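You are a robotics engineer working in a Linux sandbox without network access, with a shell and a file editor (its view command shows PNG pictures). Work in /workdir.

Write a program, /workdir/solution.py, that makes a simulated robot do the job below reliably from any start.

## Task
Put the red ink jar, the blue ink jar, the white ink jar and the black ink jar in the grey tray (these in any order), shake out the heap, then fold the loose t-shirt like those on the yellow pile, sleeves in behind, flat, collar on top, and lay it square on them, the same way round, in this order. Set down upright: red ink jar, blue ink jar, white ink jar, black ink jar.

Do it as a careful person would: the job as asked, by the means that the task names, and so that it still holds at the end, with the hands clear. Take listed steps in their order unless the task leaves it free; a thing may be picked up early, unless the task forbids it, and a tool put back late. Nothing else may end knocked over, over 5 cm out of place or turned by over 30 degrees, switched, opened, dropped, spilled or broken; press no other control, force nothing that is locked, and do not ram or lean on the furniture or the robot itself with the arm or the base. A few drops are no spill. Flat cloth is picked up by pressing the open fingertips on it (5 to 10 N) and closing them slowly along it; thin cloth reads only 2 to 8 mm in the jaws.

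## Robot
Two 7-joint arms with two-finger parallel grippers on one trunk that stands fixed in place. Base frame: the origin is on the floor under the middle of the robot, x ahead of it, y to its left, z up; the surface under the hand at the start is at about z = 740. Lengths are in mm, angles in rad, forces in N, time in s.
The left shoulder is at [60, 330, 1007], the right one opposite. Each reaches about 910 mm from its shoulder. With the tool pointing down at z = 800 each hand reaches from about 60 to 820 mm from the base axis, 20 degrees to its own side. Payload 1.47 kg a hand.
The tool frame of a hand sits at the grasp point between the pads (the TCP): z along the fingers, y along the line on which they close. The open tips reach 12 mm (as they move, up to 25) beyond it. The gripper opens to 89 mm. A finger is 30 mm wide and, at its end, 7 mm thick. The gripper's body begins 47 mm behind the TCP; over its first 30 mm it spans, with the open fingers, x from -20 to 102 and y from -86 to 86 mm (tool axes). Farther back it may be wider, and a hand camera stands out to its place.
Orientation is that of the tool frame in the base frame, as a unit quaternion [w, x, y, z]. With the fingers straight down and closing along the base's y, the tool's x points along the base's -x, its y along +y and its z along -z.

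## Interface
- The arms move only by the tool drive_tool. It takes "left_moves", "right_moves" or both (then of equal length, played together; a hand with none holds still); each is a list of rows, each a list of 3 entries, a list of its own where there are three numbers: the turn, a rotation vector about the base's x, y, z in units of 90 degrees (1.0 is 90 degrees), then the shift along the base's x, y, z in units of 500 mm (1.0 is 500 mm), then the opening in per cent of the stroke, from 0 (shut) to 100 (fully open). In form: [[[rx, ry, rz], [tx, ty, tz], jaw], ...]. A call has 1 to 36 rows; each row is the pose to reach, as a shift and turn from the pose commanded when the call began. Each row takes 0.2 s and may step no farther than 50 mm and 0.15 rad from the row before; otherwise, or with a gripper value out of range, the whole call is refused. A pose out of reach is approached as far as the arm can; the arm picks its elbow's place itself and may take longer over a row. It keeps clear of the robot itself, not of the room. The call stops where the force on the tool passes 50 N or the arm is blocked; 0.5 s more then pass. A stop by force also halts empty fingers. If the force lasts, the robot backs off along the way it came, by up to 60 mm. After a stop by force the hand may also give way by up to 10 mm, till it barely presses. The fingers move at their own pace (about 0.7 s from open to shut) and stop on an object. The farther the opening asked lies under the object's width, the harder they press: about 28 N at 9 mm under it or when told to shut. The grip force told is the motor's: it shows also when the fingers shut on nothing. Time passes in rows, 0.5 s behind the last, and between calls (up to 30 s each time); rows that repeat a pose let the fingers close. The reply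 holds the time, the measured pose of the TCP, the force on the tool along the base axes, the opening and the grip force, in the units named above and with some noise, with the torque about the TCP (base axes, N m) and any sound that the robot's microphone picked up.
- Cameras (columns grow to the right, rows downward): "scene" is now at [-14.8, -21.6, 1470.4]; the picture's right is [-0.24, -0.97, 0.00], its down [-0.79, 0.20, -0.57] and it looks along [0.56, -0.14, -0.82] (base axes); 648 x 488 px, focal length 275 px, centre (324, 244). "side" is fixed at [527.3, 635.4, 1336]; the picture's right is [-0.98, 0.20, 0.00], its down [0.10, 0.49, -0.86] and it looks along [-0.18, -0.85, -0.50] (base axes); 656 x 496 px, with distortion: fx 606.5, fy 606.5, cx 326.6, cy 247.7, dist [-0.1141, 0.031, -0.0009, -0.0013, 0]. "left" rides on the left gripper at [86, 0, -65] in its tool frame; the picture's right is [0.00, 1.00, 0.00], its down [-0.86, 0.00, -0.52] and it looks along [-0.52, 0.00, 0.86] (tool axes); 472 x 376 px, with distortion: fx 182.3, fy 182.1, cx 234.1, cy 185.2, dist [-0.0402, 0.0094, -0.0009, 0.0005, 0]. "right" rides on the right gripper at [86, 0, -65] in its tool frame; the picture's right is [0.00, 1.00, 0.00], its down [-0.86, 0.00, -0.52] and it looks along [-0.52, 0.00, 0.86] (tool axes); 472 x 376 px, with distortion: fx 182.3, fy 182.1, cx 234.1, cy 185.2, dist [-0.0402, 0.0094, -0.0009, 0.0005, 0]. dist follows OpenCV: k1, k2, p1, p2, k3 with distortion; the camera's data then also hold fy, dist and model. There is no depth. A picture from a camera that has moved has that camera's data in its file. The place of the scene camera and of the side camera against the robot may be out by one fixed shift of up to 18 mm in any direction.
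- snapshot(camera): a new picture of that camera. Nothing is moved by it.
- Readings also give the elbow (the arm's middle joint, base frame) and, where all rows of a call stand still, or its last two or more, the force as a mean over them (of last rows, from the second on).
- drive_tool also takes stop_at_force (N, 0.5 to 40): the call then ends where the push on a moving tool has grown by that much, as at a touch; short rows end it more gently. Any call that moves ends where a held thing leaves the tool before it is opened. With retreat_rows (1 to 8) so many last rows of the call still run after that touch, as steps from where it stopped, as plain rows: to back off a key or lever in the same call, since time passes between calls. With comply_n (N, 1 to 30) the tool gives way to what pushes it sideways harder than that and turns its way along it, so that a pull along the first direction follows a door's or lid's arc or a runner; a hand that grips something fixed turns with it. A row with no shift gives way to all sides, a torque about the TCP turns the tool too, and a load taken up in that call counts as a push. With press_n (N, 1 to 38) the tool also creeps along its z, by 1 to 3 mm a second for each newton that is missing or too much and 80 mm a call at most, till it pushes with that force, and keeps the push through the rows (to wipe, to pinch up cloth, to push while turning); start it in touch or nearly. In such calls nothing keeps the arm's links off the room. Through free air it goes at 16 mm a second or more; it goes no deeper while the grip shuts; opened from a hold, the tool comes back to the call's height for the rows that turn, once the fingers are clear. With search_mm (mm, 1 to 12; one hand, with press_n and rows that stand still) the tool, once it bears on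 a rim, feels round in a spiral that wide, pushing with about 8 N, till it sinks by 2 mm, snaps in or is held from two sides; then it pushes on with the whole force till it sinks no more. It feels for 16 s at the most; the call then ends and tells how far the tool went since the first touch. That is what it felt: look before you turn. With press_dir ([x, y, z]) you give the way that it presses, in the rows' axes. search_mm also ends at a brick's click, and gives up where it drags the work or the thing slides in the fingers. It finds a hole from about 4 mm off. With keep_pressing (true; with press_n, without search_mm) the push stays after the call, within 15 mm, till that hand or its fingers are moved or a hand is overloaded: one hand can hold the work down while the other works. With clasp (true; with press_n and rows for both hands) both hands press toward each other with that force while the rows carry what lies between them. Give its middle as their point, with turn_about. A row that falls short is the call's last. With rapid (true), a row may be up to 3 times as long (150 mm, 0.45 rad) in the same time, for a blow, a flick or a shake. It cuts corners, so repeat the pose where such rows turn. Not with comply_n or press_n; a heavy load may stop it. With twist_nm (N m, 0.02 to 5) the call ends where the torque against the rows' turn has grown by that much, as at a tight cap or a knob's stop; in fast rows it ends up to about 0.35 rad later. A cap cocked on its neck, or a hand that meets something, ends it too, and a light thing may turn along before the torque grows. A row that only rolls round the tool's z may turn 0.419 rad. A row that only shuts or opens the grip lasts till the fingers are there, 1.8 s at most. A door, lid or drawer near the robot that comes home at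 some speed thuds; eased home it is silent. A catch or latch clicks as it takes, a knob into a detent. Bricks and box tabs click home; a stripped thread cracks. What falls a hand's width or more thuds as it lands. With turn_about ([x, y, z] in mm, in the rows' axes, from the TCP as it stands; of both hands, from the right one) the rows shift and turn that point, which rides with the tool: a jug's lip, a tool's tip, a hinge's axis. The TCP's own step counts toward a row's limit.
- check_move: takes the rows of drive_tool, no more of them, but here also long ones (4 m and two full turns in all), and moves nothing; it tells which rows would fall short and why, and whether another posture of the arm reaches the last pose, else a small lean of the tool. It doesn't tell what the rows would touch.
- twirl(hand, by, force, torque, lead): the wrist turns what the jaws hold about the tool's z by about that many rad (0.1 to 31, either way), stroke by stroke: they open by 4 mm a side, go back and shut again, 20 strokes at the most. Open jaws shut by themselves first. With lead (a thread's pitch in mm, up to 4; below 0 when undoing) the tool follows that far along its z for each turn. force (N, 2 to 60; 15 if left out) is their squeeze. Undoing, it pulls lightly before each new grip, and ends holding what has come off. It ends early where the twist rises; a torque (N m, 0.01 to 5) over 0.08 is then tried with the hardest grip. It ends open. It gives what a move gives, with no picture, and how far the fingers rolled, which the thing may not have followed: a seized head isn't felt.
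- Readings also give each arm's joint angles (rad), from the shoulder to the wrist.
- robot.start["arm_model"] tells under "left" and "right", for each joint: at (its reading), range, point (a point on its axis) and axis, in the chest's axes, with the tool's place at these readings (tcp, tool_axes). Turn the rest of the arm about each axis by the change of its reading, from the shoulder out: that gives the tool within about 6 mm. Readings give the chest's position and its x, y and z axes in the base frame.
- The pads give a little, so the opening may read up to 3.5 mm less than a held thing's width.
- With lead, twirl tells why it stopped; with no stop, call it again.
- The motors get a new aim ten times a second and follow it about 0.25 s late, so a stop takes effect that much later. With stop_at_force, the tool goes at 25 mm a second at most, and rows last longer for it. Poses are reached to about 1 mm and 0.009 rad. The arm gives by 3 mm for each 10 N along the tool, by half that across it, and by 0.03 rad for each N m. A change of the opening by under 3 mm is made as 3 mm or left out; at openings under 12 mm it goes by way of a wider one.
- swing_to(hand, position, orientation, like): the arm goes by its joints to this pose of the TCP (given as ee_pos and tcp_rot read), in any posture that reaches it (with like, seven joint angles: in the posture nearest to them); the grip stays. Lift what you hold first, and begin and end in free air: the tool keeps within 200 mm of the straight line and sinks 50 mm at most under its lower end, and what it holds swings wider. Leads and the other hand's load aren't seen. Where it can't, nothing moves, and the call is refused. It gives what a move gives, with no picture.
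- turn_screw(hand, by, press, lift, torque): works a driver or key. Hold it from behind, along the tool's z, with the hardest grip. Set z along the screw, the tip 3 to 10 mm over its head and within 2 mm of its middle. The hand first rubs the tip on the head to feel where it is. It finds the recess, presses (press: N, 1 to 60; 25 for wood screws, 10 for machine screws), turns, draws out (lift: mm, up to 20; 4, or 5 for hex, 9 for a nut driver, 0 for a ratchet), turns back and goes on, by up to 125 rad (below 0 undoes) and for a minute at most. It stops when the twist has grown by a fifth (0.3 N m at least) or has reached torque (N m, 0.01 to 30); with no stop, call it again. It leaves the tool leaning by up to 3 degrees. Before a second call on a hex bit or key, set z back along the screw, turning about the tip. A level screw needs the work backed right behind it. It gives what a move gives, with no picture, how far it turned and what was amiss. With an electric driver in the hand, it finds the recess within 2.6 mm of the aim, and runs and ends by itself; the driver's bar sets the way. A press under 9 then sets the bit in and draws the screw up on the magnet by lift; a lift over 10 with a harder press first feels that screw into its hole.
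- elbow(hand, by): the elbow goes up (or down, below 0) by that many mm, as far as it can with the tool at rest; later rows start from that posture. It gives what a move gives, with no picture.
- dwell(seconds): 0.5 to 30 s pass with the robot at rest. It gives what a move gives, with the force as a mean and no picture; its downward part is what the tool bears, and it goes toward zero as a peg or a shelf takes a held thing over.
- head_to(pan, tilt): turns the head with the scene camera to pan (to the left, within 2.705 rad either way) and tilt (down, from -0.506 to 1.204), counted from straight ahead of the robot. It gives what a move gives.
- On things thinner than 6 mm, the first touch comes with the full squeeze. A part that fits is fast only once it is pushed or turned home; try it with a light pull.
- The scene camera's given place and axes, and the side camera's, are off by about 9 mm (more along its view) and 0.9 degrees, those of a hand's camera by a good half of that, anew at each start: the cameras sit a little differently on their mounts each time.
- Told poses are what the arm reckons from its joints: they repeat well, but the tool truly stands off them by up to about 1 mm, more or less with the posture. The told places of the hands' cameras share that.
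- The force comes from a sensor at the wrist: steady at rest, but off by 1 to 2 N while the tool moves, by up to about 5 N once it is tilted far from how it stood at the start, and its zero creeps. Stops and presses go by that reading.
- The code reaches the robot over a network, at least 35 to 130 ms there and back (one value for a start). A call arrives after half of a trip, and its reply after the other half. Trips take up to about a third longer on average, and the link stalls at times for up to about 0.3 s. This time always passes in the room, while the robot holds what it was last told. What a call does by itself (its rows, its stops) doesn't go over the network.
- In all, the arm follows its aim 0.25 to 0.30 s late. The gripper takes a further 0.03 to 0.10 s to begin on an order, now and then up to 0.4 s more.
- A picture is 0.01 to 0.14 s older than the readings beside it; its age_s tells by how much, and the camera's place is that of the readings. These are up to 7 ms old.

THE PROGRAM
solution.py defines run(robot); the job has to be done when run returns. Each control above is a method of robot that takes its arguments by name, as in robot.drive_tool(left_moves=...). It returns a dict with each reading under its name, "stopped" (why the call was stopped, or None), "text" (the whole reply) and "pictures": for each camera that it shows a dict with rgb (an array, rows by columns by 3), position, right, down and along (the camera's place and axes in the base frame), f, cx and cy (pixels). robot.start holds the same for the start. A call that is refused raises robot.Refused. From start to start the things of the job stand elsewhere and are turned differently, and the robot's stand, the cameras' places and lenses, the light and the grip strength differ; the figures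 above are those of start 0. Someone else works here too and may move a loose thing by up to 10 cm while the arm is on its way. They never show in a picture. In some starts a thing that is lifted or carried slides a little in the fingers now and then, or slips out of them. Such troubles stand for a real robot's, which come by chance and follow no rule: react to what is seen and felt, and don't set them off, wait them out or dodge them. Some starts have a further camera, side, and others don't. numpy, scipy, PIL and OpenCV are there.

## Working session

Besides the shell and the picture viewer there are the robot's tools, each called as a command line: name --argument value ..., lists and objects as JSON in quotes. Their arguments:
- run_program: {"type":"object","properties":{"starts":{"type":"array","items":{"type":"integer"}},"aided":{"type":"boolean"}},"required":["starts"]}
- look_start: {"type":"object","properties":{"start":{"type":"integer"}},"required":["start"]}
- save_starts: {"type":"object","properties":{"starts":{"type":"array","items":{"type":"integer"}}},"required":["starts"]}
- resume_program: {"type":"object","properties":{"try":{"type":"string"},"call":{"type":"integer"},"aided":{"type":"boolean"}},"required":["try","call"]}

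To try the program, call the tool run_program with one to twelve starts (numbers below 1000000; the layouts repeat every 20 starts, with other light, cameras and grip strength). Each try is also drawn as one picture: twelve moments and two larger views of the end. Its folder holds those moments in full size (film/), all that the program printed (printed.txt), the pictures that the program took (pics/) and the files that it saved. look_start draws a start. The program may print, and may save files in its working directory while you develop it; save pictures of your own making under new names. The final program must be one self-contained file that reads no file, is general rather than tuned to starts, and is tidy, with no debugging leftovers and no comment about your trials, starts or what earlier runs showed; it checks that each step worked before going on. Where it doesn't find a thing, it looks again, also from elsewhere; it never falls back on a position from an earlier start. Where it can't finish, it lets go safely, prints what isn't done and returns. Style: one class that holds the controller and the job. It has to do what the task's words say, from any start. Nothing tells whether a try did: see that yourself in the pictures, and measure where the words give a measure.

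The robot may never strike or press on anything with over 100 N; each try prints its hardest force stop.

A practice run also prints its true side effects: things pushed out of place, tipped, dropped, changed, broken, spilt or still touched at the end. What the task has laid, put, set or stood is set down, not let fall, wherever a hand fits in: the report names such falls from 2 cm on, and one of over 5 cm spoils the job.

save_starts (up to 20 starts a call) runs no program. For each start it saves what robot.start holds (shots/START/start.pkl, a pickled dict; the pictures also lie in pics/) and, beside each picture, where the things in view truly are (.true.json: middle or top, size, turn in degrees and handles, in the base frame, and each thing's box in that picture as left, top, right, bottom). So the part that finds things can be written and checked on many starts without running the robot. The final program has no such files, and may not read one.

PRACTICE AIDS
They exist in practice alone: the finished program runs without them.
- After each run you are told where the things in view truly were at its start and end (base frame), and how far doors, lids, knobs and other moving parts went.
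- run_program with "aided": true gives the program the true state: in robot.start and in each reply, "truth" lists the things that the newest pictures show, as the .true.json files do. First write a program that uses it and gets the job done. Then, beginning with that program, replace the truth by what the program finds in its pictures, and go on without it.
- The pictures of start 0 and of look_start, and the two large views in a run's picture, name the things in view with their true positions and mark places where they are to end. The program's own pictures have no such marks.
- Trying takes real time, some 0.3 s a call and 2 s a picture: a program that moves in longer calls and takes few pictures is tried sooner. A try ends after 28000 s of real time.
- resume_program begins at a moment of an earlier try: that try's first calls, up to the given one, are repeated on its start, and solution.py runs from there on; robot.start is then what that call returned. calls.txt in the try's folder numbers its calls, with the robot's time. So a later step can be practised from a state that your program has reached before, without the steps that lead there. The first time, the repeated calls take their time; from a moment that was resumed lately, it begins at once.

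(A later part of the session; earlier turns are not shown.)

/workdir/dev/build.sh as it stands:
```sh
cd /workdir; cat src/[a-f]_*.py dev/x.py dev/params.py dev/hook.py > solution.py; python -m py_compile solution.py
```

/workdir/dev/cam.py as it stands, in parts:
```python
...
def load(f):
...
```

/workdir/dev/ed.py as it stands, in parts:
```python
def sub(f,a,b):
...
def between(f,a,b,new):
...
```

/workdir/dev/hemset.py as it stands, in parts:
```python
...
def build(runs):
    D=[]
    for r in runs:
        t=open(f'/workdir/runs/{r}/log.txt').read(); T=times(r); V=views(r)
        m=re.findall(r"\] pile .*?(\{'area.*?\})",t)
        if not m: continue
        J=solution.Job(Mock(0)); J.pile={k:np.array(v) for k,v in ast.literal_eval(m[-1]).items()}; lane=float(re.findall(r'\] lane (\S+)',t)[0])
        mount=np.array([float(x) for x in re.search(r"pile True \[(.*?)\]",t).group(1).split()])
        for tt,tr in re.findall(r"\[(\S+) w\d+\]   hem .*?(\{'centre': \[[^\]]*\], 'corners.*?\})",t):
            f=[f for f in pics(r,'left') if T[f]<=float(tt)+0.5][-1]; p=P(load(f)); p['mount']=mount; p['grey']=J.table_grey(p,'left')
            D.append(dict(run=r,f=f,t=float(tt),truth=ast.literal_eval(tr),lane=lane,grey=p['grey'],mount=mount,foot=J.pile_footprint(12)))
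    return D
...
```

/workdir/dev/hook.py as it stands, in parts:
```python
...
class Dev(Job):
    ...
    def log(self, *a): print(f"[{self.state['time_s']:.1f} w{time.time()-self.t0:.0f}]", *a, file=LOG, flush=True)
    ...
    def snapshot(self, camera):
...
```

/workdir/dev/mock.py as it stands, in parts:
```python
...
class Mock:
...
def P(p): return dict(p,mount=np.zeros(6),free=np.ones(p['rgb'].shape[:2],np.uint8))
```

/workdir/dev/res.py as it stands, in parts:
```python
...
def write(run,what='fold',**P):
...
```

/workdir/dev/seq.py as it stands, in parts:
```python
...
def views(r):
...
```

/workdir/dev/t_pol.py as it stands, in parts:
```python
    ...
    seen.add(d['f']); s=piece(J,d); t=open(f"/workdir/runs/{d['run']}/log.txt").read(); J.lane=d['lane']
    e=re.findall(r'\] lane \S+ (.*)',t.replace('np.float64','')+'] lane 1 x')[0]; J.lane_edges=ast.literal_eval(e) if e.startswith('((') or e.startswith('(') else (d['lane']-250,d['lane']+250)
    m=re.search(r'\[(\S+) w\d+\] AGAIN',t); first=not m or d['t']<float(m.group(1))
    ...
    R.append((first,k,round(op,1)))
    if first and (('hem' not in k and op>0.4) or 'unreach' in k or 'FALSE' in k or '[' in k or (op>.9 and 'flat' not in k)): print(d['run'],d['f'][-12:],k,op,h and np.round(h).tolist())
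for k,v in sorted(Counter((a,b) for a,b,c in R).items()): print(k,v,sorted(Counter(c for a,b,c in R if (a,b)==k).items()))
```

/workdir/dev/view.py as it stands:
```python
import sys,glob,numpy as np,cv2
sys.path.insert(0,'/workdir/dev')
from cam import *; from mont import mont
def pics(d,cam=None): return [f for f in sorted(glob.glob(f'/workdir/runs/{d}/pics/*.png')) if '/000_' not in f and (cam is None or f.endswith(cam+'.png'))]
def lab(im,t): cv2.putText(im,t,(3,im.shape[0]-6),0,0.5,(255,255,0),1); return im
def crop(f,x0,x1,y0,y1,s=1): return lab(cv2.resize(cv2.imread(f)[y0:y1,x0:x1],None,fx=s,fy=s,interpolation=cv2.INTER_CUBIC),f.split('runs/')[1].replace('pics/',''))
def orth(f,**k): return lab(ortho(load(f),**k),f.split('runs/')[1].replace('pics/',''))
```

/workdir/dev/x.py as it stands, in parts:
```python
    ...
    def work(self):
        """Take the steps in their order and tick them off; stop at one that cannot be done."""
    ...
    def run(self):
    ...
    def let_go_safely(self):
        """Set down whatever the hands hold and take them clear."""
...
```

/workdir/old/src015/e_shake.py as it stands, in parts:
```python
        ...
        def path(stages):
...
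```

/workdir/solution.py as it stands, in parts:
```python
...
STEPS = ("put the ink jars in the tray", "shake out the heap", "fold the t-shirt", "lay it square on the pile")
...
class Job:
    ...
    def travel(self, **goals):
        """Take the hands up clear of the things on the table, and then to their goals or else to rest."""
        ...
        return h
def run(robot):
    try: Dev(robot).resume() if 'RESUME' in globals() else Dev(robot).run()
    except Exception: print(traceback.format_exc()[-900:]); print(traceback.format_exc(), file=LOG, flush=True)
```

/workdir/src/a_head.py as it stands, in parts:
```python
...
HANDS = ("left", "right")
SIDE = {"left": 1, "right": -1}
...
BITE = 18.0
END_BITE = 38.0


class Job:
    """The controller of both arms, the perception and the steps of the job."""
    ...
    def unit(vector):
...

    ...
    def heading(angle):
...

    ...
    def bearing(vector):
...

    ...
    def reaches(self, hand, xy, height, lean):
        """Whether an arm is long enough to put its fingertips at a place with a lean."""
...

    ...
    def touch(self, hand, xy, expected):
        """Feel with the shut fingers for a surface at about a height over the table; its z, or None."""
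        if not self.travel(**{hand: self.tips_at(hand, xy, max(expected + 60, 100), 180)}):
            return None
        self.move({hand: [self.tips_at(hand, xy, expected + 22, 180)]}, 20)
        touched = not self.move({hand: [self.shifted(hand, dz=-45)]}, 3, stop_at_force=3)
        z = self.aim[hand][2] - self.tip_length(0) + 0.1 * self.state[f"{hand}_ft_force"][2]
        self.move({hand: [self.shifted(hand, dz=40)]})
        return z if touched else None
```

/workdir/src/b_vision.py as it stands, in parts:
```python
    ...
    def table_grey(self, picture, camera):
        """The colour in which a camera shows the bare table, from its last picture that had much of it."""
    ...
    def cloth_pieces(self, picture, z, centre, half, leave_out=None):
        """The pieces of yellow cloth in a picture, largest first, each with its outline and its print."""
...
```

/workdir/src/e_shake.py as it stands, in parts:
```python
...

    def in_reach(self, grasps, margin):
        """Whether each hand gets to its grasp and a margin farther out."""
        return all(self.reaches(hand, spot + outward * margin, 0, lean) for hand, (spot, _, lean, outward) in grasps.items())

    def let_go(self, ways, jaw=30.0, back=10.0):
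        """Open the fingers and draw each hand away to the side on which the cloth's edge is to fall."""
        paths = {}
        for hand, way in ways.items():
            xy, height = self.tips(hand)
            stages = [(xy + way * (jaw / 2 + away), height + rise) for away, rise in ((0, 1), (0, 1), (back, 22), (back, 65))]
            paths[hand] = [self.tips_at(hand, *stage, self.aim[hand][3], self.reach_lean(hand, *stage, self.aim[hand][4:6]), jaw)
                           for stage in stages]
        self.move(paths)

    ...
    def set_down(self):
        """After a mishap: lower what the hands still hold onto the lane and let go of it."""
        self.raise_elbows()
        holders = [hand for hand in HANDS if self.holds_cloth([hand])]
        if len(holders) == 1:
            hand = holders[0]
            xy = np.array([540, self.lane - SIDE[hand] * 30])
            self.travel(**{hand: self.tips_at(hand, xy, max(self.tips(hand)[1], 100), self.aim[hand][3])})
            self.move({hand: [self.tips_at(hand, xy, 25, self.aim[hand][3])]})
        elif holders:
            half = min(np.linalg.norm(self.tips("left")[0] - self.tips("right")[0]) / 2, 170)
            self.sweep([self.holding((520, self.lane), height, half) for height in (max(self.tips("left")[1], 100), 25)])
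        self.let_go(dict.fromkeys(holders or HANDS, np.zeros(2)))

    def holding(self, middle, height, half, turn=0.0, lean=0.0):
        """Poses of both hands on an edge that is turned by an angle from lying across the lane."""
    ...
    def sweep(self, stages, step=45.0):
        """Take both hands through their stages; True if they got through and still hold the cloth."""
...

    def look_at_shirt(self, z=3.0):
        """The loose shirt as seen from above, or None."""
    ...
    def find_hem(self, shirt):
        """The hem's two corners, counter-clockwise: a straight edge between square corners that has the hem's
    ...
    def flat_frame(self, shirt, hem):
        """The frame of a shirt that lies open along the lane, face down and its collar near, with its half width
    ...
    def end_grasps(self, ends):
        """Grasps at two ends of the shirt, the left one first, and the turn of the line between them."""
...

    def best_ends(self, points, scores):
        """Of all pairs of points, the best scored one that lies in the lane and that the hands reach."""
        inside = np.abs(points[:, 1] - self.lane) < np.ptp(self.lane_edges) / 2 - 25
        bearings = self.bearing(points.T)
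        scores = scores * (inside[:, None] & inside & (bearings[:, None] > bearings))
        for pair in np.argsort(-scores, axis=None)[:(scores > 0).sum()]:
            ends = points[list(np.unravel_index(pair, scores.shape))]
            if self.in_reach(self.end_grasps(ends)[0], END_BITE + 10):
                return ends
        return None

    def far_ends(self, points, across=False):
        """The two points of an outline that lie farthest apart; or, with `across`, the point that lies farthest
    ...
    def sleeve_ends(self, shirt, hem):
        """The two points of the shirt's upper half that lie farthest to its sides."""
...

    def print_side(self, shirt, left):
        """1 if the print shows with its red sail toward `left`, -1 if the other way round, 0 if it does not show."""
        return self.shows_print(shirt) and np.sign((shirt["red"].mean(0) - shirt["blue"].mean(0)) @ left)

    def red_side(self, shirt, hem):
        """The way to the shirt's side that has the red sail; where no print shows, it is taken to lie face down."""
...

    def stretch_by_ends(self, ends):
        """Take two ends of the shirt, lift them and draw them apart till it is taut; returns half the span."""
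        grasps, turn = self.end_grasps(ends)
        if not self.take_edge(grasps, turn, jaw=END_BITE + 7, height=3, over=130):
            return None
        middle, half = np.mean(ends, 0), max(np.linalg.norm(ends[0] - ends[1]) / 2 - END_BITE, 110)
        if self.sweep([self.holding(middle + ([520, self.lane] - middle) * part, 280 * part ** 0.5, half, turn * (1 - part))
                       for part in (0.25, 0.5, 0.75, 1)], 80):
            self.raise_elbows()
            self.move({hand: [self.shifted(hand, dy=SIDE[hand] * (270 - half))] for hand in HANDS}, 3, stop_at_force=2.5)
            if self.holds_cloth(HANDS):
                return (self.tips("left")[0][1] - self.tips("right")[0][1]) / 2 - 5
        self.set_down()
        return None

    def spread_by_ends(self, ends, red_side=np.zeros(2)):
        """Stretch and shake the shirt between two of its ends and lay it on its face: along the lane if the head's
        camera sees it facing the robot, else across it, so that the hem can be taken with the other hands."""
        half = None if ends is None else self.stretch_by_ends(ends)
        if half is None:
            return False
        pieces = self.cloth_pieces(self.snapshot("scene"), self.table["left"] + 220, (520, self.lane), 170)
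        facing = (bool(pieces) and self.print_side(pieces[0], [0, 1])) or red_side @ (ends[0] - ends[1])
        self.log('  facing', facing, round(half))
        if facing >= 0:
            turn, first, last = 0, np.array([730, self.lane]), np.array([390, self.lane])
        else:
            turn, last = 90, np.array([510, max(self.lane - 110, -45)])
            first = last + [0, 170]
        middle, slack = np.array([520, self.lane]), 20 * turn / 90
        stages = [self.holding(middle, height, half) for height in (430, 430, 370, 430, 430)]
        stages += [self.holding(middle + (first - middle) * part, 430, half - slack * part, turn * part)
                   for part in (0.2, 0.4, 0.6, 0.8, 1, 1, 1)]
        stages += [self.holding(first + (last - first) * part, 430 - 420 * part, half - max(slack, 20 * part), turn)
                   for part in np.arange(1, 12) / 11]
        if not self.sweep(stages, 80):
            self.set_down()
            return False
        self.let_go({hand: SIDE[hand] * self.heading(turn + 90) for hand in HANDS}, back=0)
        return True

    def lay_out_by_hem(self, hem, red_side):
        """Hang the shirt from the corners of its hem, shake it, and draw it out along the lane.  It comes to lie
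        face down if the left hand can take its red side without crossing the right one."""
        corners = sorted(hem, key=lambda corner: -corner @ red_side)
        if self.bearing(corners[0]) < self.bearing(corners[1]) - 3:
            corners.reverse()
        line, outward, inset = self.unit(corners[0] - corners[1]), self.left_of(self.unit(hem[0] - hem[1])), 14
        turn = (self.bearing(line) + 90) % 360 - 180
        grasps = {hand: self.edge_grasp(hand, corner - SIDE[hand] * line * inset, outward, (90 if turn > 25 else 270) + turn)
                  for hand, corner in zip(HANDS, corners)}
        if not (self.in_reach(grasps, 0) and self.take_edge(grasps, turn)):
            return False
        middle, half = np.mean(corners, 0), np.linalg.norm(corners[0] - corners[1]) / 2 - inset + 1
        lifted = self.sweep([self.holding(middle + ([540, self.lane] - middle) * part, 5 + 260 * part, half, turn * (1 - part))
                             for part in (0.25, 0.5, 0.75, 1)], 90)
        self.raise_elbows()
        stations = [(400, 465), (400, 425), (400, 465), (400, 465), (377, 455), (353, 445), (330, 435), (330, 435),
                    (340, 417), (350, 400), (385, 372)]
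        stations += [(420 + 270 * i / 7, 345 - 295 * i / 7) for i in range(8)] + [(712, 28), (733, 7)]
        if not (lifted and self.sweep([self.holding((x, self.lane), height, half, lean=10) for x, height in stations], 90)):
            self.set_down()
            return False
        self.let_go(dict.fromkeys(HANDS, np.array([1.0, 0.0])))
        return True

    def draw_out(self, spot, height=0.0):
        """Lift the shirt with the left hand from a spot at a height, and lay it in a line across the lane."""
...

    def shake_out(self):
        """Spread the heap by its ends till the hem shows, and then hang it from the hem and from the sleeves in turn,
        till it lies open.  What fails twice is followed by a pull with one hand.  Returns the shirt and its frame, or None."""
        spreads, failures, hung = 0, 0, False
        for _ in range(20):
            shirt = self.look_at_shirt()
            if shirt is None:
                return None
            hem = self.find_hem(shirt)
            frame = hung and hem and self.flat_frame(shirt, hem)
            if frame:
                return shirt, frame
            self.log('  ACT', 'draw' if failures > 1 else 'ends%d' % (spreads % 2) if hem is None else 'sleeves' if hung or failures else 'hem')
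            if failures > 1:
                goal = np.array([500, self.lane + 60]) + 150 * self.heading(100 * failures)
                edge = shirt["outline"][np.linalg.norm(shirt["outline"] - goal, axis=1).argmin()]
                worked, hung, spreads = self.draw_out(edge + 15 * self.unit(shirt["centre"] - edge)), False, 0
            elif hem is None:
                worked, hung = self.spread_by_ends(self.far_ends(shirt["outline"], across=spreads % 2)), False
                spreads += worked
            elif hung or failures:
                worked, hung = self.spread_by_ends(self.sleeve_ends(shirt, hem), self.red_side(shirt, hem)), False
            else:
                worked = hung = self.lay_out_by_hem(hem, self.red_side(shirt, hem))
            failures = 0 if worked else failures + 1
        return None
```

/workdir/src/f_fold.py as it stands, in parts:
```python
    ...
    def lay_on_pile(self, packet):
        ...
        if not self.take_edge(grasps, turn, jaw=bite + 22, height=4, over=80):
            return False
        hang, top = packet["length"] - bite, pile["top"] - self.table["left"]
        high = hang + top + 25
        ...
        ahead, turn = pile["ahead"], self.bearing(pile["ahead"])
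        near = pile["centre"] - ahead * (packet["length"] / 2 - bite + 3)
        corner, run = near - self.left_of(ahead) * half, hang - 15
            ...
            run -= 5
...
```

```bash
cd /workdir && grep -h "limit\|blocked" runs/016_start69/log.txt | cut -c1-420; grep -h "carry_jar\|take_jar\|touch<" runs/016_start69/log.txt | sed 's/ E\[[^]]*\]//g; s/ J\[[^]]*\]//g' | cut -c1-200 | head -50
```

```text
[26.9 w49]     touch<feel_table SHORT | R [367, -148, 765, 180, 0, 0] F[0.2, 0.1, -0.3] o0.0 g0.1 E[130, -303, 1295] J[0.0, 0.1, 0.5, 2.7, -0.1, 0.4, 0.6] want [368, -148, 742, 180, 0, 0] stopped in row 9 (right hand): the force on the tool passed its limit at 50 N (the readings are from after the 
[16.0 w28]     touch<feel_table SHORT | L [368, -148, 764, 180, 0, 0] F[-0.2, 0.1, 0.8] o0.0 g22.6 want [368, -148, 742, 180, 0, 0] stopped in row 9 (left hand): the force on the tool changed by as mu
[26.9 w49]     touch<feel_table SHORT | R [367, -148, 765, 180, 0, 0] F[0.2, 0.1, -0.3] o0.0 g0.1 want [368, -148, 742, 180, 0, 0] stopped in row 9 (right hand): the force on the tool passed its limit
[62.2 w125]     take_jar<put_jars_in_tray ok | R [400, -372, 829, 225, 0, 0] F[0.1, -0.2, 0.0] o67.7 g0.0  
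[64.9 w131]     take_jar<put_jars_in_tray ok | R [402, -372, 796, 225, 0, 0] F[0.3, -0.2, 0.4] o67.7 g0.1  
[66.6 w134]     take_jar<put_jars_in_tray ok | R [401, -372, 798, 225, 0, 0] F[-0.3, 0.1, 0.1] o41.6 g27.8  
[68.7 w139]     carry_jar<put_jars_in_tray ok | R [566, -352, 811, 225, 0, 0] F[0.0, -0.6, -0.6] o41.6 g27.0  
[70.4 w144]     carry_jar<put_jars_in_tray SHORT | R [566, -353, 801, 225, 0, 0] F[0.6, 0.0, 0.1] o41.6 g27.6 want [566, -353, 783, 225, 0, 0] stopped in row 6 (right hand): the force on the tool chan
[71.4 w145]     carry_jar<put_jars_in_tray ok | R [566, -353, 801, 225, 0, 0] F[0.4, -0.1, 0.0] o58.0 g0.0  
[77.2 w156]     touch<jar_stands_at SHORT | R [567, -353, 828, 180, 0, 0] F[0.4, 0.0, 1.0] o0.0 g22.5 want [566, -353, 792, 180, 0, 0] stopped in row 5 (right hand): the force on the tool changed by a
[86.8 w178]     take_jar<put_jars_in_tray ok | R [393, -291, 829, 140, 0, 0] F[-0.2, -0.3, -0.1] o68.0 g0.2  
[88.8 w181]     take_jar<put_jars_in_tray ok | R [394, -291, 798, 140, 0, 0] F[-0.1, -0.1, 0.3] o68.0 g0.1  
[90.5 w184]     take_jar<put_jars_in_tray ok | R [393, -291, 797, 140, 0, 0] F[0.2, 0.0, 0.4] o41.2 g27.7  
[92.6 w189]     carry_jar<put_jars_in_tray ok | R [560, -281, 812, 140, 0, 0] F[0.4, -0.1, -0.4] o41.2 g28.1  
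[94.3 w192]     carry_jar<put_jars_in_tray SHORT | R [560, -281, 801, 140, 0, 0] F[-0.1, -0.5, 0.9] o41.2 g28.0 want [560, -282, 783, 140, 0, 0] stopped in row 6 (right hand): the force on the tool ch
[95.2 w194]     carry_jar<put_jars_in_tray ok | R [560, -281, 801, 140, 0, 0] F[-0.1, -0.3, 0.4] o58.0 g0.2  
[102.6 w207]     touch<jar_stands_at SHORT | R [560, -282, 828, 180, 0, 0] F[-0.4, -0.2, 0.6] o0.0 g22.2 want [560, -282, 792, 180, 0, 0] stopped in row 5 (right hand): the force on the tool changed b
[111.9 w225]     take_jar<put_jars_in_tray ok | R [329, -379, 829, 150, 0, 0] F[-0.2, 0.0, 0.1] o67.7 g0.1  
[114.0 w227]     take_jar<put_jars_in_tray ok | R [329, -378, 797, 150, 0, 0] F[-0.2, -0.3, 0.3] o67.7 g0.0  
[115.7 w230]     take_jar<put_jars_in_tray ok | R [330, -378, 797, 150, 0, 0] F[-0.1, 0.0, 0.1] o41.2 g27.5  
[117.7 w233]     carry_jar<put_jars_in_tray ok | R [498, -363, 811, 150, 0, 0] F[-0.1, -0.3, -0.3] o41.2 g27.6  
[119.3 w235]     carry_jar<put_jars_in_tray SHORT | R [498, -362, 801, 150, 0, 0] F[-0.3, -0.2, 0.4] o41.2 g27.9 want [498, -362, 783, 150, 0, 0] stopped in row 6 (right hand): the force on the tool c
[120.3 w236]     carry_jar<put_jars_in_tray ok | R [498, -362, 801, 150, 0, 0] F[-0.5, -0.1, 0.3] o58.0 g0.1  
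[126.5 w246]     touch<jar_stands_at SHORT | R [498, -362, 828, 180, 0, 0] F[0.1, -0.1, 0.9] o0.0 g22.0 want [498, -362, 792, 180, 0, 0] stopped in row 5 (right hand): the force on the tool changed by
[135.7 w263]     take_jar<put_jars_in_tray ok | R [321, -299, 829, 140, 0, 0] F[-0.4, -0.5, 0.5] o67.7 g0.0  
[137.7 w266]     take_jar<put_jars_in_tray ok | R [321, -298, 796, 140, 0, 0] F[-0.1, -0.2, -0.1] o67.7 g0.1  
[139.1 w269]     take_jar<put_jars_in_tray ok | R [321, -298, 796, 140, 0, 0] F[-0.1, -0.2, -0.2] o0.0 g22.5  
[140.4 w271]     take_jar<put_jars_in_tray ok | R [321, -298, 796, 140, 0, 0] F[0.0, -0.3, -0.3] o68.0 g0.1  
[148.8 w287]     take_jar<put_jars_in_tray ok | R [324, -372, 829, 140, 0, 0] F[0.2, -0.5, 0.2] o68.0 g0.0  
[150.8 w291]     take_jar<put_jars_in_tray ok | R [324, -372, 797, 140, 0, 0] F[-0.4, -0.3, 0.6] o68.0 g0.0  
[151.9 w293]     take_jar<put_jars_in_tray ok | R [324, -372, 797, 140, 0, 0] F[-0.4, -0.4, 0.8] o41.2 g27.8  
[154.1 w299]     carry_jar<put_jars_in_tray ok | R [490, -287, 811, 140, 0, 0] F[0.3, -0.4, -0.1] o41.2 g27.9  
[155.8 w303]     carry_jar<put_jars_in_tray SHORT | R [491, -287, 801, 140, 0, 0] F[0.1, -0.6, 0.3] o41.2 g27.0 want [491, -287, 783, 140, 0, 0] stopped in row 6 (right hand): the force on the tool ch
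[156.7 w306]     carry_jar<put_jars_in_tray ok | R [491, -287, 801, 140, 0, 0] F[0.2, -0.6, 0.0] o58.0 g0.0  
[164.0 w317]     touch<jar_stands_at SHORT | R [491, -287, 828, 180, 0, 0] F[0.2, -0.6, 0.6] o0.0 g22.0 want [491, -287, 792, 180, 0, 0] stopped in row 5 (right hand): the force on the tool changed by
[181.1 w346]     touch<measure_pile SHORT | L [448, 374, 806, 180, 0, 0] F[0.1, 0.1, 0.0] o0.0 g22.7 want [448, 374, 787, 180, 0, 0] stopped in row 11 (left hand): the force on the tool changed by as 
```

```bash
cd /workdir && mkdir -p old/src016 && cp src/*.py dev/x.py dev/hook.py old/src016/ && cat dev/ed.py && python - <<'E'
import re
p='src/e_shake.py'; s=open(p).read()
a=s.index("    def spread_by_ends("); b=s.index("    def lay_out_by_hem(")
s=s[:a]+'''    def facing(self, height):
        """For a shirt that hangs from the hands: 1 if the head's camera sees it facing the robot, -1 if it sees
        it facing away, 0 if it sees no print."""
        pieces = self.cloth_pieces(self.snapshot("scene"), self.table["left"] + height - 60, (HANG_X, self.lane), 170)
        return self.print_side(pieces[0], [0, 1]) if pieces else 0

    def hang_length(self, height):
        """How far the shirt hangs down from the hands, as the head's camera sees it."""
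        picture, level = self.snapshot("scene"), self.table["left"] + height
        pieces = self.cloth_pieces(picture, level, (HANG_X - 140, self.lane), 200)
        if not pieces:
            return height
        eye, nearest = picture["position"], pieces[0]["outline"][:, 0].min()
        return (eye[2] - level) * (HANG_X - nearest) / (nearest - eye[0])

    def spread_by_ends(self, ends, red_side=(0, 0)):
        """Stretch and shake the shirt between two of its ends and lay it down: along the lane if it faces the robot,
        else across it, so that the hands can change ends.  Returns "along" or "across", or None if it failed."""
        half = None if ends is None else self.stretch_by_ends(ends)
        if half is None:
            return None
        facing = self.facing(280) or (ends[0] - ends[1]) @ red_side
        if facing >= 0:
            way, turn, slack, first, last = "along", 0, 0, np.array([710, self.lane]), np.array([390, self.lane])
        else:
            way, turn, slack, first, last = "across", 90, 20, np.array([510, 125]), np.array([510, -45])
        middle = np.array([HANG_X, self.lane])
        if self.sweep([self.holding(middle, height, half) for height in (430, 430, 370, 430, 430, 430)], 80):
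            top = np.clip(self.hang_length(430) + 35, 250, 430)
            self.log('  facing', facing, round(half), 'top', round(top))
            stages = [self.holding(middle + (first - middle) * part, 430 + (top - 430) * part, half - slack * part, turn * part)
                      for part in (0.2, 0.4, 0.6, 0.8, 1, 1, 1)]
            stages += [self.holding(first + (last - first) * part ** 0.85, top + (10 - top) * part, half - max(slack, 20 * part), turn)
                       for part in np.arange(1, 11) / 10]
            if self.sweep(stages, 80):
                self.let_go({hand: SIDE[hand] * self.heading(turn + 90) for hand in HANDS}, back=0)
                return way
        self.set_down()
        return None

'''+s[b:]
a=s.index("    def shake_out(")
s=s[:a]+'''    def shake_out(self):
        """Spread the heap by its ends till the hem shows, and then hang it from the hem and from the sleeves in turn,
        till it lies open.  What fails twice is followed by a pull with one hand.  Returns the shirt and its frame, or None."""
        spreads, failures, last = 0, 0, None
        for _ in range(24):
            shirt = self.look_at_shirt()
            if shirt is None:
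                return None
            hem = self.find_hem(shirt)
            frame = last == "hung" and hem and self.flat_frame(shirt, hem)
            if frame:
                return shirt, frame
            self.log('  ACT', 'draw' if failures > 1 else 'swap' if last == 'across' else 'ends%d' % (spreads % 2) if hem is None else 'sleeves' if last == 'hung' or failures else 'hem')
            if failures > 1:
                goal = np.array([500, self.lane + 60]) + 150 * self.heading(100 * failures)
                edge = shirt["outline"][np.linalg.norm(shirt["outline"] - goal, axis=1).argmin()]
                last, spreads = self.draw_out(edge + 15 * self.unit(shirt["centre"] - edge)) and "drawn", 0
            elif last == "across":
                last, spreads = self.spread_by_ends(self.far_ends(shirt["outline"]), red_side=(1, 0)), 0
            elif hem is None:
                last = self.spread_by_ends(self.far_ends(shirt["outline"], across=spreads % 2))
                spreads += bool(last)
            elif last == "hung" or failures:
                last = self.spread_by_ends(self.sleeve_ends(shirt, hem), self.red_side(shirt, hem))
            else:
                last = self.lay_out_by_hem(hem, self.red_side(shirt, hem)) and "hung"
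            failures = 0 if last else failures + 1
        return None
'''
s=s.replace("self.holding(middle + ([520, self.lane] - middle) * part, 280","self.holding(middle + ([HANG_X, self.lane] - middle) * part, 280")
s=s.replace("self.holding((520, self.lane), height, half)","self.holding((HANG_X, self.lane), height, half)")
open(p,'w').write(s)
p='src/a_head.py'; s=open(p).read()
s=s.replace("END_BITE = 38.0\n","END_BITE = 38.0\nHANG_X = 520.0\n").replace("dz=-45)]}, 3, stop","dz=-45)]}, 2, stop")
open(p,'w').write(s)
p='src/f_fold.py'; s=open(p).read()
s=s.replace("- bite + 3)","- bite + 8)")
open(p,'w').write(s)
E
cat dev/t_mock.py; sed -n 1,60p dev/mock.py 2>/dev/null
```

```text
def sub(f,a,b):
    f='/workdir/'+f; s=open(f).read(); assert s.count(a)==1,(f,a,s.count(a)); open(f,'w').write(s.replace(a,b))
def between(f,a,b,new):
    f='/workdir/'+f; s=open(f).read(); i=s.index(a); j=s.index(b,i) if b else len(s); open(f,'w').write(s[:i]+new+s[j:])
import sys; sys.path.insert(0,'/workdir/dev')
from mock import *
for d,c,a in (('A',(505,425),3),('B',(519,421),29),('B',(497,436),-11)):
    J=solution.Dev(Mock(0)); J.P={'dry':d}; J.lane=60; J.lane_edges=(-190,310); J.travel()
    J.pile=dict(centre=np.array(c,float),ahead=J.heading(a),top=780,length=206,width=177)
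    J.dry_run(); print(d,J.state['time_s'])
import sys; sys.path.insert(0,'/workdir/dev'); sys.path.insert(0,'/workdir')
import numpy as np, os
from view import *
from scipy.spatial.transform import Rotation as Rot
os.makedirs('/tmp/mock',exist_ok=True); os.chdir('/tmp/mock')
import solution
class Mock:
    class Refused(Exception): pass
    def __init__(s,k=0):
        s.start=start(k); s.st=dict(s.start); s.t=0; s.pics=[]; s.cloth=3.0
    def drive_tool(s,left_moves=None,right_moves=None,rapid=False,**kw):
        for h,m in (('left',left_moves),('right',right_moves)):
            if m is None: continue
            assert 1<=len(m)<=36
            p0=np.array(s.st[h+'_ee_pos'],float); w,x,y,z=s.st[h+'_tcp_rot']; r0=Rot.from_quat([x,y,z,w]); pp,rp=p0,r0
            for r,t,j in m:
                p=p0+np.array(t)*500; R=Rot.from_rotvec(np.array(r)*np.pi/2)*r0
                assert np.linalg.norm(p-pp)<=(150 if rapid else 50) and (R*rp.inv()).magnitude()<=(.45 if rapid else .15),(h,p-pp,(R*rp.inv()).magnitude())
                fz=R.apply([0,0,1]); w_=p-fz*247-[60,330 if h=='left' else -330,1007]; d=np.hypot(w_@fz,np.linalg.norm(np.cross(w_,fz))-76)
                if d>s.worst: print('   far',h,p.round(),round(d))
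                pp,rp=p,R
            x,y,z,w=rp.as_quat(); s.st[h+'_ee_pos']=pp; s.st[h+'_tcp_rot']=[w,x,y,z]; s.st[h+'_opening']=max(j*.89,s.cloth)
        s.st['time_s']+=0.2*len(left_moves or right_moves)+0.6
        return dict(s.st,stopped=None)
    worst=642
    def snapshot(s,camera): return dict(s.st,pictures={camera:s.pics.pop(0) if s.pics else s.start['pictures'][camera]})
    def swing_to(s,hand,position,orientation,like):
        s.st[hand+'_ee_pos']=np.array(position); s.st[hand+'_tcp_rot']=orientation; s.st['time_s']+=2; s.st['text']=''
        if s.verbose: print('   swing',hand,np.round(position),np.round(like,2))
        return dict(s.st,stopped=None)
    verbose=False
    def elbow(s,**k): return dict(s.st)
    def head_to(s,**k): return dict(s.st)
def P(p): return dict(p,mount=np.zeros(6),free=np.ones(p['rgb'].shape[:2],np.uint8))
```

```bash
cd /workdir && sed -i 's/self.hang_length(430) + 35, 250/self.hang_length(430) + 45, 250/' src/e_shake.py && sh dev/build.sh && cat > dev/t_swap.py <<'E'
import sys; sys.path.insert(0,'/workdir/dev')
from mock import *
from seq import views
import re,ast
for r in ['015_start44','015_start46','015_start49','015_start53','015_start59','016_start64','016_start67','016_start69','016_start71','016_start74','016_start70']:
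    t=open(f'/workdir/runs/{r}/log.txt').read().replace('np.float64','')
    J=solution.Job(Mock(0)); J.log=lambda *a:None
    J.lane=float(re.findall(r'\] lane (\S+)',t)[0]); J.lane_edges=ast.literal_eval(re.findall(r'\] lane \S+ (.*)',t)[0])
    def prep(f):
        p=P(load(f)); p['grey']=J.table_grey(p,f[-8:]); return p
    s=J.cloth_pieces(prep(views(r)[1]),743,(550,J.lane),300)[0]; e=J.far_ends(s['outline'])
    sc=[f for f in pics(r,'scene')][0]; J.snapshot=lambda c: prep(sc)
    print(r,e.round().tolist(),[round(J.bearing(x),1) for x in e],J.facing(280),round(J.hang_length(280)))
E
python dev/t_swap.py; python dev/t_mock.py | tail -5
```

```text
015_start44 [[697.0, 93.0], [301.0, -43.0]] [np.float64(7.6), np.float64(-8.2)] -1.0 253
015_start46 [[702.0, 99.0], [298.0, -40.0]] [np.float64(8.1), np.float64(-7.7)] -1.0 279
015_start49 [[694.0, 88.0], [302.0, -56.0]] [np.float64(7.3), np.float64(-10.4)] -1.0 243
015_start53 [[708.0, 80.0], [306.0, -50.0]] [np.float64(6.5), np.float64(-9.3)] -1.0 272
015_start59 [[694.0, 81.0], [314.0, -50.0]] [np.float64(6.6), np.float64(-9.0)] -1.0 246
016_start64 [[692.0, 115.0], [308.0, -33.0]] [np.float64(9.4), np.float64(-6.2)] -1.0 269
016_start67 [[696.0, 89.0], [304.0, -46.0]] [np.float64(7.3), np.float64(-8.5)] -1.0 249
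016_start69 [[703.0, 69.0], [313.0, -64.0]] [np.float64(5.6), np.float64(-11.6)] -1.0 269
016_start71 [[700.0, 110.0], [301.0, -32.0]] [np.float64(9.0), np.float64(-6.1)] -1.0 228
016_start74 [[708.0, 97.0], [312.0, -62.0]] [np.float64(7.8), np.float64(-11.3)] -1.0 272
016_start70 [[396.0, 283.0], [398.0, -145.0]] [np.float64(35.6), np.float64(-19.9)] 1.0 307
A 164.60000000000008
B 131.60000000000005
B 131.20000000000005
```

```bash
cd /workdir && python - <<'E'
import sys; sys.path.insert(0,'dev')
from ed import *
sub('src/e_shake.py','''                last, spreads = self.spread_by_ends(self.far_ends(shirt["outline"]), red_side=(1, 0)), 0
''','''                let_go_edge = shirt["outline"][shirt["outline"][:, 1] < shirt["outline"][:, 1].min() + 55]
                last, spreads = self.spread_by_ends(self.far_ends(let_go_edge), red_side=(1, 0)), 0
''')
sub('dev/t_swap.py',"J.far_ends(s['outline'])","J.far_ends(s['outline'][s['outline'][:,1]<s['outline'][:,1].min()+55])")
E
sh dev/build.sh; python dev/t_swap.py | sed 's/np.float64//g'
```

```text
015_start44 [[322.0, -22.0], [696.0, -51.0]] [(-3.9), (-4.2)] -1.0 253
015_start46 [[318.0, -19.0], [698.0, -48.0]] [(-3.4), (-3.9)] -1.0 279
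015_start49 [[318.0, -30.0], [692.0, -69.0]] [(-5.4), (-5.7)] -1.0 243
015_start53 [[319.0, -32.0], [700.0, -76.0]] [(-5.8), (-6.2)] -1.0 272
015_start59 [[322.0, -33.0], [710.0, -78.0]] [(-5.9), (-6.3)] -1.0 246
016_start64 [[307.0, -23.0], [698.0, -53.0]] [(-4.2), (-4.3)] -1.0 269
016_start67 [[314.0, -28.0], [702.0, -62.0]] [(-5.0), (-5.1)] -1.0 249
016_start69 [[332.0, -38.0], [688.0, -80.0]] [(-6.4), (-6.6)] -1.0 269
016_start71 [[306.0, -26.0], [686.0, -61.0]] [(-4.9), (-5.0)] -1.0 228
016_start74 [[328.0, -34.0], [706.0, -74.0]] [(-5.9), (-6.0)] -1.0 272
016_start70 [[439.0, -91.0], [394.0, -143.0]] [(-11.7), (-20.0)] 1.0 307
```

```bash
cd /workdir && python - <<'E'
import sys; sys.path.insert(0,'/workdir/dev')
from mock import *
J=solution.Job(Mock(0)); J.lane=60
for e in ([[715,-18],[299,-36]],[[709,-40],[298,-52]],[[700,0],[300,-40]],[[700,20],[300,-40]],[[690,-40],[300,-40]]):
    g,t=J.end_grasps(np.array(e,float)); print(e,[J.in_reach({h:g[h]},m) for h in g for m in (0,22,48)],[g[h][2].round() for h in g])
E
grep -h "pinch<take_edge" runs/015_start{44,46,49,53,59}/log.txt | sed 's/ F\[[^]]*\]//g; s/ g[0-9.]* E\[[^]]*\]//g' | grep ", 9[0-9], \|, 8[0-9], " | head -12| cut -c1-170
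```

```text
[[715, -18], [299, -36]] [True, True, False, True, True, True] [array([  1., -16.]), array([0., 0.])]
[[709, -40], [298, -52]] [True, True, False, True, True, True] [array([  1., -18.]), array([0., 0.])]
[[700, 0], [300, -40]] [True, True, False, True, True, True] [array([ 0., -5.]), array([0., 0.])]
[[700, 20], [300, -40]] [True, True, False, True, True, True] [array([ 0., -2.]), array([0., 0.])]
[[690, -40], [300, -40]] [True, True, False, True, True, True] [array([  0., -11.]), array([0., 0.])]
[228.4 w622]     pinch<take_edge ok | L [695, -24, 783, 92, 1, -17] o44.8 | R [309, -46, 780, 92, 0, 0] o45.1  
[230.8 w668]     pinch<take_edge ok | L [673, -24, 773, 92, 1, -17] o6.3 | R [332, -45, 769, 92, 0, 0] o4.4  
[456.5 w2864]     pinch<take_edge ok | L [676, -62, 785, 84, -2, -22] o45.1 | R [333, -38, 780, 84, 0, 0] o44.8  
[459.7 w2922]     pinch<take_edge ok | L [653, -59, 772, 84, -2, -22] o5.9 | R [357, -38, 770, 84, 1, 0] o3.7  
[229.4 w629]     pinch<take_edge ok | L [699, -17, 784, 92, 1, -18] o45.1 | R [314, -38, 781, 92, 0, 0] o44.8  
[231.8 w668]     pinch<take_edge ok | L [677, -18, 773, 92, 1, -18] o4.9 | R [337, -36, 769, 92, 0, 0] o4.1  
[375.6 w2119]     pinch<take_edge ok | L [570, 141, 781, 274, 0, 0] o49.7 | R [580, 11, 781, 94, 0, 0] o50.5  
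[377.4 w2179]     pinch<take_edge ok | L [596, 142, 774, 274, 0, 0] o6.5 | R [605, 14, 773, 95, 0, 0] o6.5  
[592.4 w4789]     pinch<take_edge ok | L [562, 127, 769, 111, 0, 0] o5.9 | R [434, 81, 774, 111, 0, 0] o9.7  
[256.3 w739]     pinch<take_edge ok | L [704, -30, 790, 92, 1, -23] o44.8 | R [322, -51, 781, 92, 0, 0] o45.2  
[258.7 w779]     pinch<take_edge ok | L [680, -30, 772, 92, 1, -23] o7.2 | R [346, -50, 769, 92, 0, 0] o4.8  
[411.8 w2351]     pinch<take_edge ok | L [588, 127, 780, 268, 0, 0] o49.6 | R [584, -1, 781, 89, 0, 0] o50.4  
```

```bash
cd /workdir && python - <<'E'
import sys; sys.path.insert(0,'dev')
from ed import *
f='src/e_shake.py'
between(f,'    def in_reach(','    def let_go(','''    def in_reach(self, grasps):
        return all(self.reaches(hand, spot + outward * (BITE - 1), 0, lean) for hand, (spot, _, lean, outward) in grasps.items())

''')
sub(f,"self.in_reach(self.end_grasps(ends)[0], END_BITE + 10)","self.in_reach(self.end_grasps(ends)[0])")
sub(f,"self.in_reach(grasps, 0)","self.in_reach(grasps)")
sub(f,'''                let_go_edge = shirt["outline"][shirt["outline"][:, 1] < shirt["outline"][:, 1].min() + 55]
                last, spreads = self.spread_by_ends(self.far_ends(let_go_edge), red_side=(1, 0)), 0
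''','''                last, spreads = self.spread_by_ends(self.changed_ends(shirt), red_side=(1, 0)), 0
''')
sub(f,'''    def print_side(''','''    def changed_ends(self, shirt):
        """The ends at which a shirt was let go across the lane, now with the far one for the left hand."""
        points = shirt["outline"][::4]
        points = points[points[:, 1] < points[:, 1].min() + 55]
        return self.best_ends(points, points[:, None, 0] - points[:, 0])

    def print_side(''')
sub('dev/t_swap.py',"J.far_ends(s['outline'][s['outline'][:,1]<s['outline'][:,1].min()+55])","J.changed_ends(s)")
E
sh dev/build.sh; python dev/t_swap.py | sed 's/np.float64//g'; python dev/t_pol.py | tail -12 | cut -c1-150; python dev/t_mock.py | tail
```

```text
015_start44 [[714.0, -13.0], [301.0, -43.0]] [(-1.1), (-8.2)] -1.0 253
015_start46 [[715.0, -12.0], [298.0, -40.0]] [(-0.9), (-7.7)] -1.0 279
015_start49 [[710.0, -48.0], [301.0, -50.0]] [(-3.9), (-9.3)] -1.0 243
015_start53 [[715.0, -34.0], [304.0, -44.0]] [(-2.7), (-8.3)] -1.0 272
015_start59 [[715.0, -36.0], [313.0, -44.0]] [(-2.9), (-7.9)] -1.0 246
016_start64 [[714.0, -17.0], [307.0, -27.0]] [(-1.3), (-5.1)] -1.0 269
016_start67 [[718.0, -22.0], [302.0, -40.0]] [(-1.7), (-7.5)] -1.0 249
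016_start69 [[724.0, -46.0], [312.0, -58.0]] [(-3.7), (-10.6)] -1.0 269
016_start71 [[709.0, -22.0], [301.0, -32.0]] [(-1.7), (-6.1)] -1.0 228
016_start74 [[724.0, -38.0], [310.0, -50.0]] [(-3.0), (-9.2)] -1.0 272
016_start70 [[439.0, -97.0], [384.0, -106.0]] [(-12.4), (-15.4)] 1.0 307
013_start31 254_left.png hem 0.94 [[748.0, -68.0], [748.0, 238.0]]
013_start36 227_left.png hem 0.94 [[751.0, -77.0], [750.0, 235.0]]
(False, 'FALSE') 8 [(0.3, 1), (0.4, 2), (0.5, 3), (0.6, 1), (0.8, 1)]
(False, 'FALSE nosleeves') 1 [(0.4, 1)]
(False, 'FALSE unreach') 6 [(0.5, 3), (0.6, 1), (0.8, 2)]
(False, 'hem') 50 [(0.4, 2), (0.5, 8), (0.6, 12), (0.7, 6), (0.8, 17), (0.9, 4), (1.0, 1)]
(False, 'hem unreach') 25 [(0.5, 2), (0.6, 3), (0.7, 12), (0.8, 6), (0.9, 2)]
(False, 'none') 91 [(0.2, 8), (0.3, 14), (0.4, 24), (0.5, 31), (0.6, 8), (0.7, 5), (0.8, 1)]
(True, 'hem') 61 [(0.4, 7), (0.5, 8), (0.6, 31), (0.7, 5), (0.8, 1), (0.9, 9)]
(True, 'hem flat') 49 [(0.9, 46), (1.0, 3)]
(True, 'hem unreach') 4 [(0.6, 1), (0.8, 3)]
(True, 'none') 43 [(0.2, 37), (0.3, 4), (0.5, 1), (0.6, 1)]
A 164.60000000000008
B 131.60000000000005
B 131.20000000000005
```

```bash
cd /workdir && sed -i "s/^    if first and (('hem' not in k/    if 'hem unreach' in k and not first: print('   2nd',d['run'],op,np.round(h).tolist())\n&/" dev/t_pol.py && python dev/t_pol.py | grep "unreach\|2nd" | cut -c1-150 | uniq
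```

```text
012_start10 270_left.png hem unreach 0.84 [[692.0, 229.0], [382.0, 235.0]]
012_start10 277_left.png hem unreach 0.84 [[692.0, 229.0], [382.0, 235.0]]
012_start10 284_left.png hem unreach 0.84 [[692.0, 229.0], [382.0, 235.0]]
012_start13 228_left.png hem unreach 0.55 [[700.0, 169.0], [404.0, 207.0]]
   2nd 015_start42 0.85 [[760.0, -81.0], [750.0, 218.0]]
   2nd 015_start44 0.65 [[757.0, 239.0], [458.0, 251.0]]
   2nd 015_start44 0.65 [[757.0, 239.0], [458.0, 249.0]]
   2nd 015_start44 0.65 [[757.0, 239.0], [458.0, 251.0]]
   2nd 015_start44 0.76 [[763.0, -78.0], [748.0, 231.0]]
   2nd 015_start46 0.74 [[649.0, 284.0], [361.0, 242.0]]
   2nd 015_start46 0.86 [[757.0, -69.0], [746.0, 237.0]]
   2nd 015_start46 0.87 [[756.0, -70.0], [748.0, 239.0]]
   2nd 015_start48 0.79 [[698.0, 220.0], [394.0, 232.0]]
   2nd 015_start48 0.69 [[751.0, 209.0], [446.0, 160.0]]
   2nd 015_start52 0.64 [[631.0, 234.0], [356.0, 256.0]]
   2nd 015_start52 0.62 [[660.0, 241.0], [380.0, 264.0]]
   2nd 015_start52 0.81 [[469.0, -156.0], [752.0, -90.0]]
   2nd 015_start52 0.81 [[469.0, -158.0], [752.0, -90.0]]
   2nd 015_start52 0.71 [[614.0, 297.0], [346.0, 253.0]]
   2nd 015_start52 0.54 [[595.0, 216.0], [360.0, 295.0]]
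   2nd 015_start52 0.67 [[640.0, 276.0], [361.0, 252.0]]
   2nd 015_start52 0.46 [[616.0, 139.0], [386.0, 331.0]]
   2nd 015_start53 0.57 [[654.0, 230.0], [400.0, 259.0]]
   2nd 015_start53 0.69 [[662.0, 229.0], [360.0, 221.0]]
   2nd 015_start55 0.69 [[634.0, 226.0], [358.0, 246.0]]
   2nd 015_start55 0.66 [[655.0, 234.0], [386.0, 240.0]]
   2nd 015_start55 0.72 [[634.0, 274.0], [348.0, 207.0]]
   2nd 015_start55 0.83 [[764.0, -87.0], [754.0, 219.0]]
   2nd 015_start59 0.69 [[748.0, -71.0], [728.0, 214.0]]
(False, 'FALSE unreach') 6 [(0.5, 3), (0.6, 1), (0.8, 2)]
(False, 'hem unreach') 25 [(0.5, 2), (0.6, 3), (0.7, 12), (0.8, 6), (0.9, 2)]
(True, 'hem unreach') 4 [(0.6, 1), (0.8, 3)]
```

```bash
cd /workdir && python - <<'E'
import sys; sys.path.insert(0,'dev')
from ed import *
between('dev/x.py','    def run(self):','    def let_go_safely','''    def run(self):
        try:
            self.work()
            self.travel()
        except Exception as error:
            print(f"Stopped by {error!r}")
            self.log('ERROR', __import__('traceback').format_exc())
            self.let_go_safely()
        finally:
            if self.done < len(STEPS):
                print("Not done: " + "; ".join(STEPS[self.done:]))

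''')
E
cat > dev/final.py <<'E'
"""build the clean solution.py"""
import re,glob,sys
t=''.join(open(f).read() for f in sorted(glob.glob('/workdir/src/[a-f]_*.py'))+['/workdir/dev/x.py'])
t=''.join(l for l in t.splitlines(True) if not l.lstrip().startswith('self.log('))
t=re.sub(r"self\.P\.get\('\w+', ([^()]*?)\)",r'\1',t)
t=t.rstrip()+'\n\n\ndef run(robot):\n    Job(robot).run()\n'
assert 'self.P' not in t and 'self.log' not in t
open(sys.argv[1] if len(sys.argv)>1 else '/workdir/solution.py','w').write(t); compile(t,'s','exec')
for i,l in enumerate(t.splitlines(),1):
    if len(l)>120: print(i,len(l),l.strip())
print(len(t.splitlines()),'lines')
E
python dev/final.py /tmp/final.py; python -m pyflakes /tmp/final.py 2>&1 | head
```

```text
221 123 orientation=np.roll(self.orientation(*goal[3:6]).as_quat(), 1).tolist()))
404 125 bare = cv2.morphologyEx((self.colour_masks(rgb)["grey"] & valid).astype(np.uint8), cv2.MORPH_CLOSE, self.disc(3))
499 129 if tray and "black" in lids and cv2.pointPolygonTest(np.float32(tray["corners"]), lids["black"].tolist(), False) > 0:
544 125 start, up, over, end = (self.shifted(hand, *way * part, dz) for part, dz in ((0, 14), (0, lift), (1, lift), (1, 14)))
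591 124 xy = self.take_jar(colour, xy, self.grasp_yaw([place - end for place in places.values() for end in (xy, slot)]))
691 129 return all(self.reaches(hand, spot + outward * (BITE - 1), 0, lean) for hand, (spot, _, lean, outward) in grasps.items())
698 126 stages = [(xy + way * (jaw / 2 + away), height + rise) for away, rise in ((0, 1), (0, 1), (back, 22), (back, 65))]
699 129 paths[hand] = [self.tips_at(hand, *stage, self.aim[hand][3], self.reach_lean(hand, *stage, self.aim[hand][4:6]), jaw)
719 124 self.sweep([self.holding((HANG_X, self.lane), height, half) for height in (max(self.tips("left")[1], 100), 25)])
783 123 stitched = bow < 32 and skew < 45 and self.stitching(shirt, rolled[last // 8:last * 7 // 8], inward) > 0.03
798 130 if len(stations) < 35 or self.shows_print(shirt) or frame["along"][0] > -0.97 or abs(frame["origin"][1] - self.lane) > 25:
804 129 _, low, high = self.profile(shirt["outline"], frame["origin"], frame["along"], frame["across"], 15, frame["length"] - 80)
812 130 return {hand: self.edge_grasp(hand, end, SIDE[hand] * line, 180 + turn, END_BITE) for hand, end in zip(HANDS, ends)}, turn
834 122 wanted = sorted([third, max(ends, key=lambda end: np.linalg.norm(end - third))], key=lambda xy: -self.bearing(xy))
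865 127 if self.sweep([self.holding(middle + ([HANG_X, self.lane] - middle) * part, 280 * part ** 0.5, half, turn * (1 - part))
868 121 self.move({hand: [self.shifted(hand, dy=SIDE[hand] * (270 - half))] for hand in HANDS}, 3, stop_at_force=2.5)
903 128 stages = [self.holding(middle + (first - middle) * part, 430 + (top - 430) * part, half - slack * part, turn * part)
905 135 stages += [self.holding(first + (last - first) * part ** 0.85, top + (10 - top) * part, half - max(slack, 20 * part), turn)
921 125 grasps = {hand: self.edge_grasp(hand, corner - SIDE[hand] * line * inset, outward, (90 if turn > 25 else 270) + turn)
926 127 lifted = self.sweep([self.holding(middle + ([540, self.lane] - middle) * part, 5 + 260 * part, half, turn * (1 - part))
932 124 if not (lifted and self.sweep([self.holding((x, self.lane), height, half, lean=10) for x, height in stations], 90)):
949 125 drawn = self.move({"left": path + [over(first + (last - first) * part, 440 - 425 * part) for part in (0.3, 0.6, 1)]})
958 127 till it lies open.  What fails twice is followed by a pull with one hand.  Returns the shirt and its frame, or None."""
1002 125 stations, _, reach = self.profile(shirt["outline"], frame["origin"], frame["along"], side * frame["across"], 15, 375)
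1013 131 return grasp, self.arc(hand, (spot, yaw, first_lean + [0, dodge], outward), end, last_lean, 7 if hand == "left" else 12, 8)
1040 125 stations, _, reach = self.profile(shirt["outline"], frame["origin"], frame["along"], side * frame["across"], 25, 200)
1043 123 hem = np.median(self.profile(shirt["outline"], frame["origin"], side * frame["across"], frame["along"], 0, 130)[1])
1053 122 return dict(frame, origin=self.place(frame, 0, np.median(hem)), length=np.percentile(collar, 85) - np.median(hem))
1062 121 ends = self.profile(shirt["outline"], frame["origin"], frame["across"], outward, across - 10, across + 10)[2]
1063 130 grasps[hand] = self.edge_grasp(hand, self.place(frame, across, np.median(ends)), outward, 180 + 90 * SIDE[hand], bite)
1077 136 beyond = max(np.abs(offsets @ packet["ahead"]).max() - packet["length"] / 2, np.abs(offsets @ left).max() - packet["width"] / 2)
1121 121 grasps = {hand: self.edge_grasp(hand, fold + SIDE[hand] * half * self.left_of(packet["ahead"]), -packet["ahead"],
1135 122 self.reach_lean("right", corner + ahead * run, hang + top, ahead * 15)):
1141 133 self.sweep([self.holding(near + ahead * min(run, hang * (1 - part)), top + 4 + hang * (1 - part) + 10 * np.sin(np.pi * part),
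1155 122 if self.draw_out(self.pile["centre"] + ahead * self.pile["ahead"], self.pile["top"] - self.table["left"] + 2):
1218 lines
python3.13: No module named pyflakes
```

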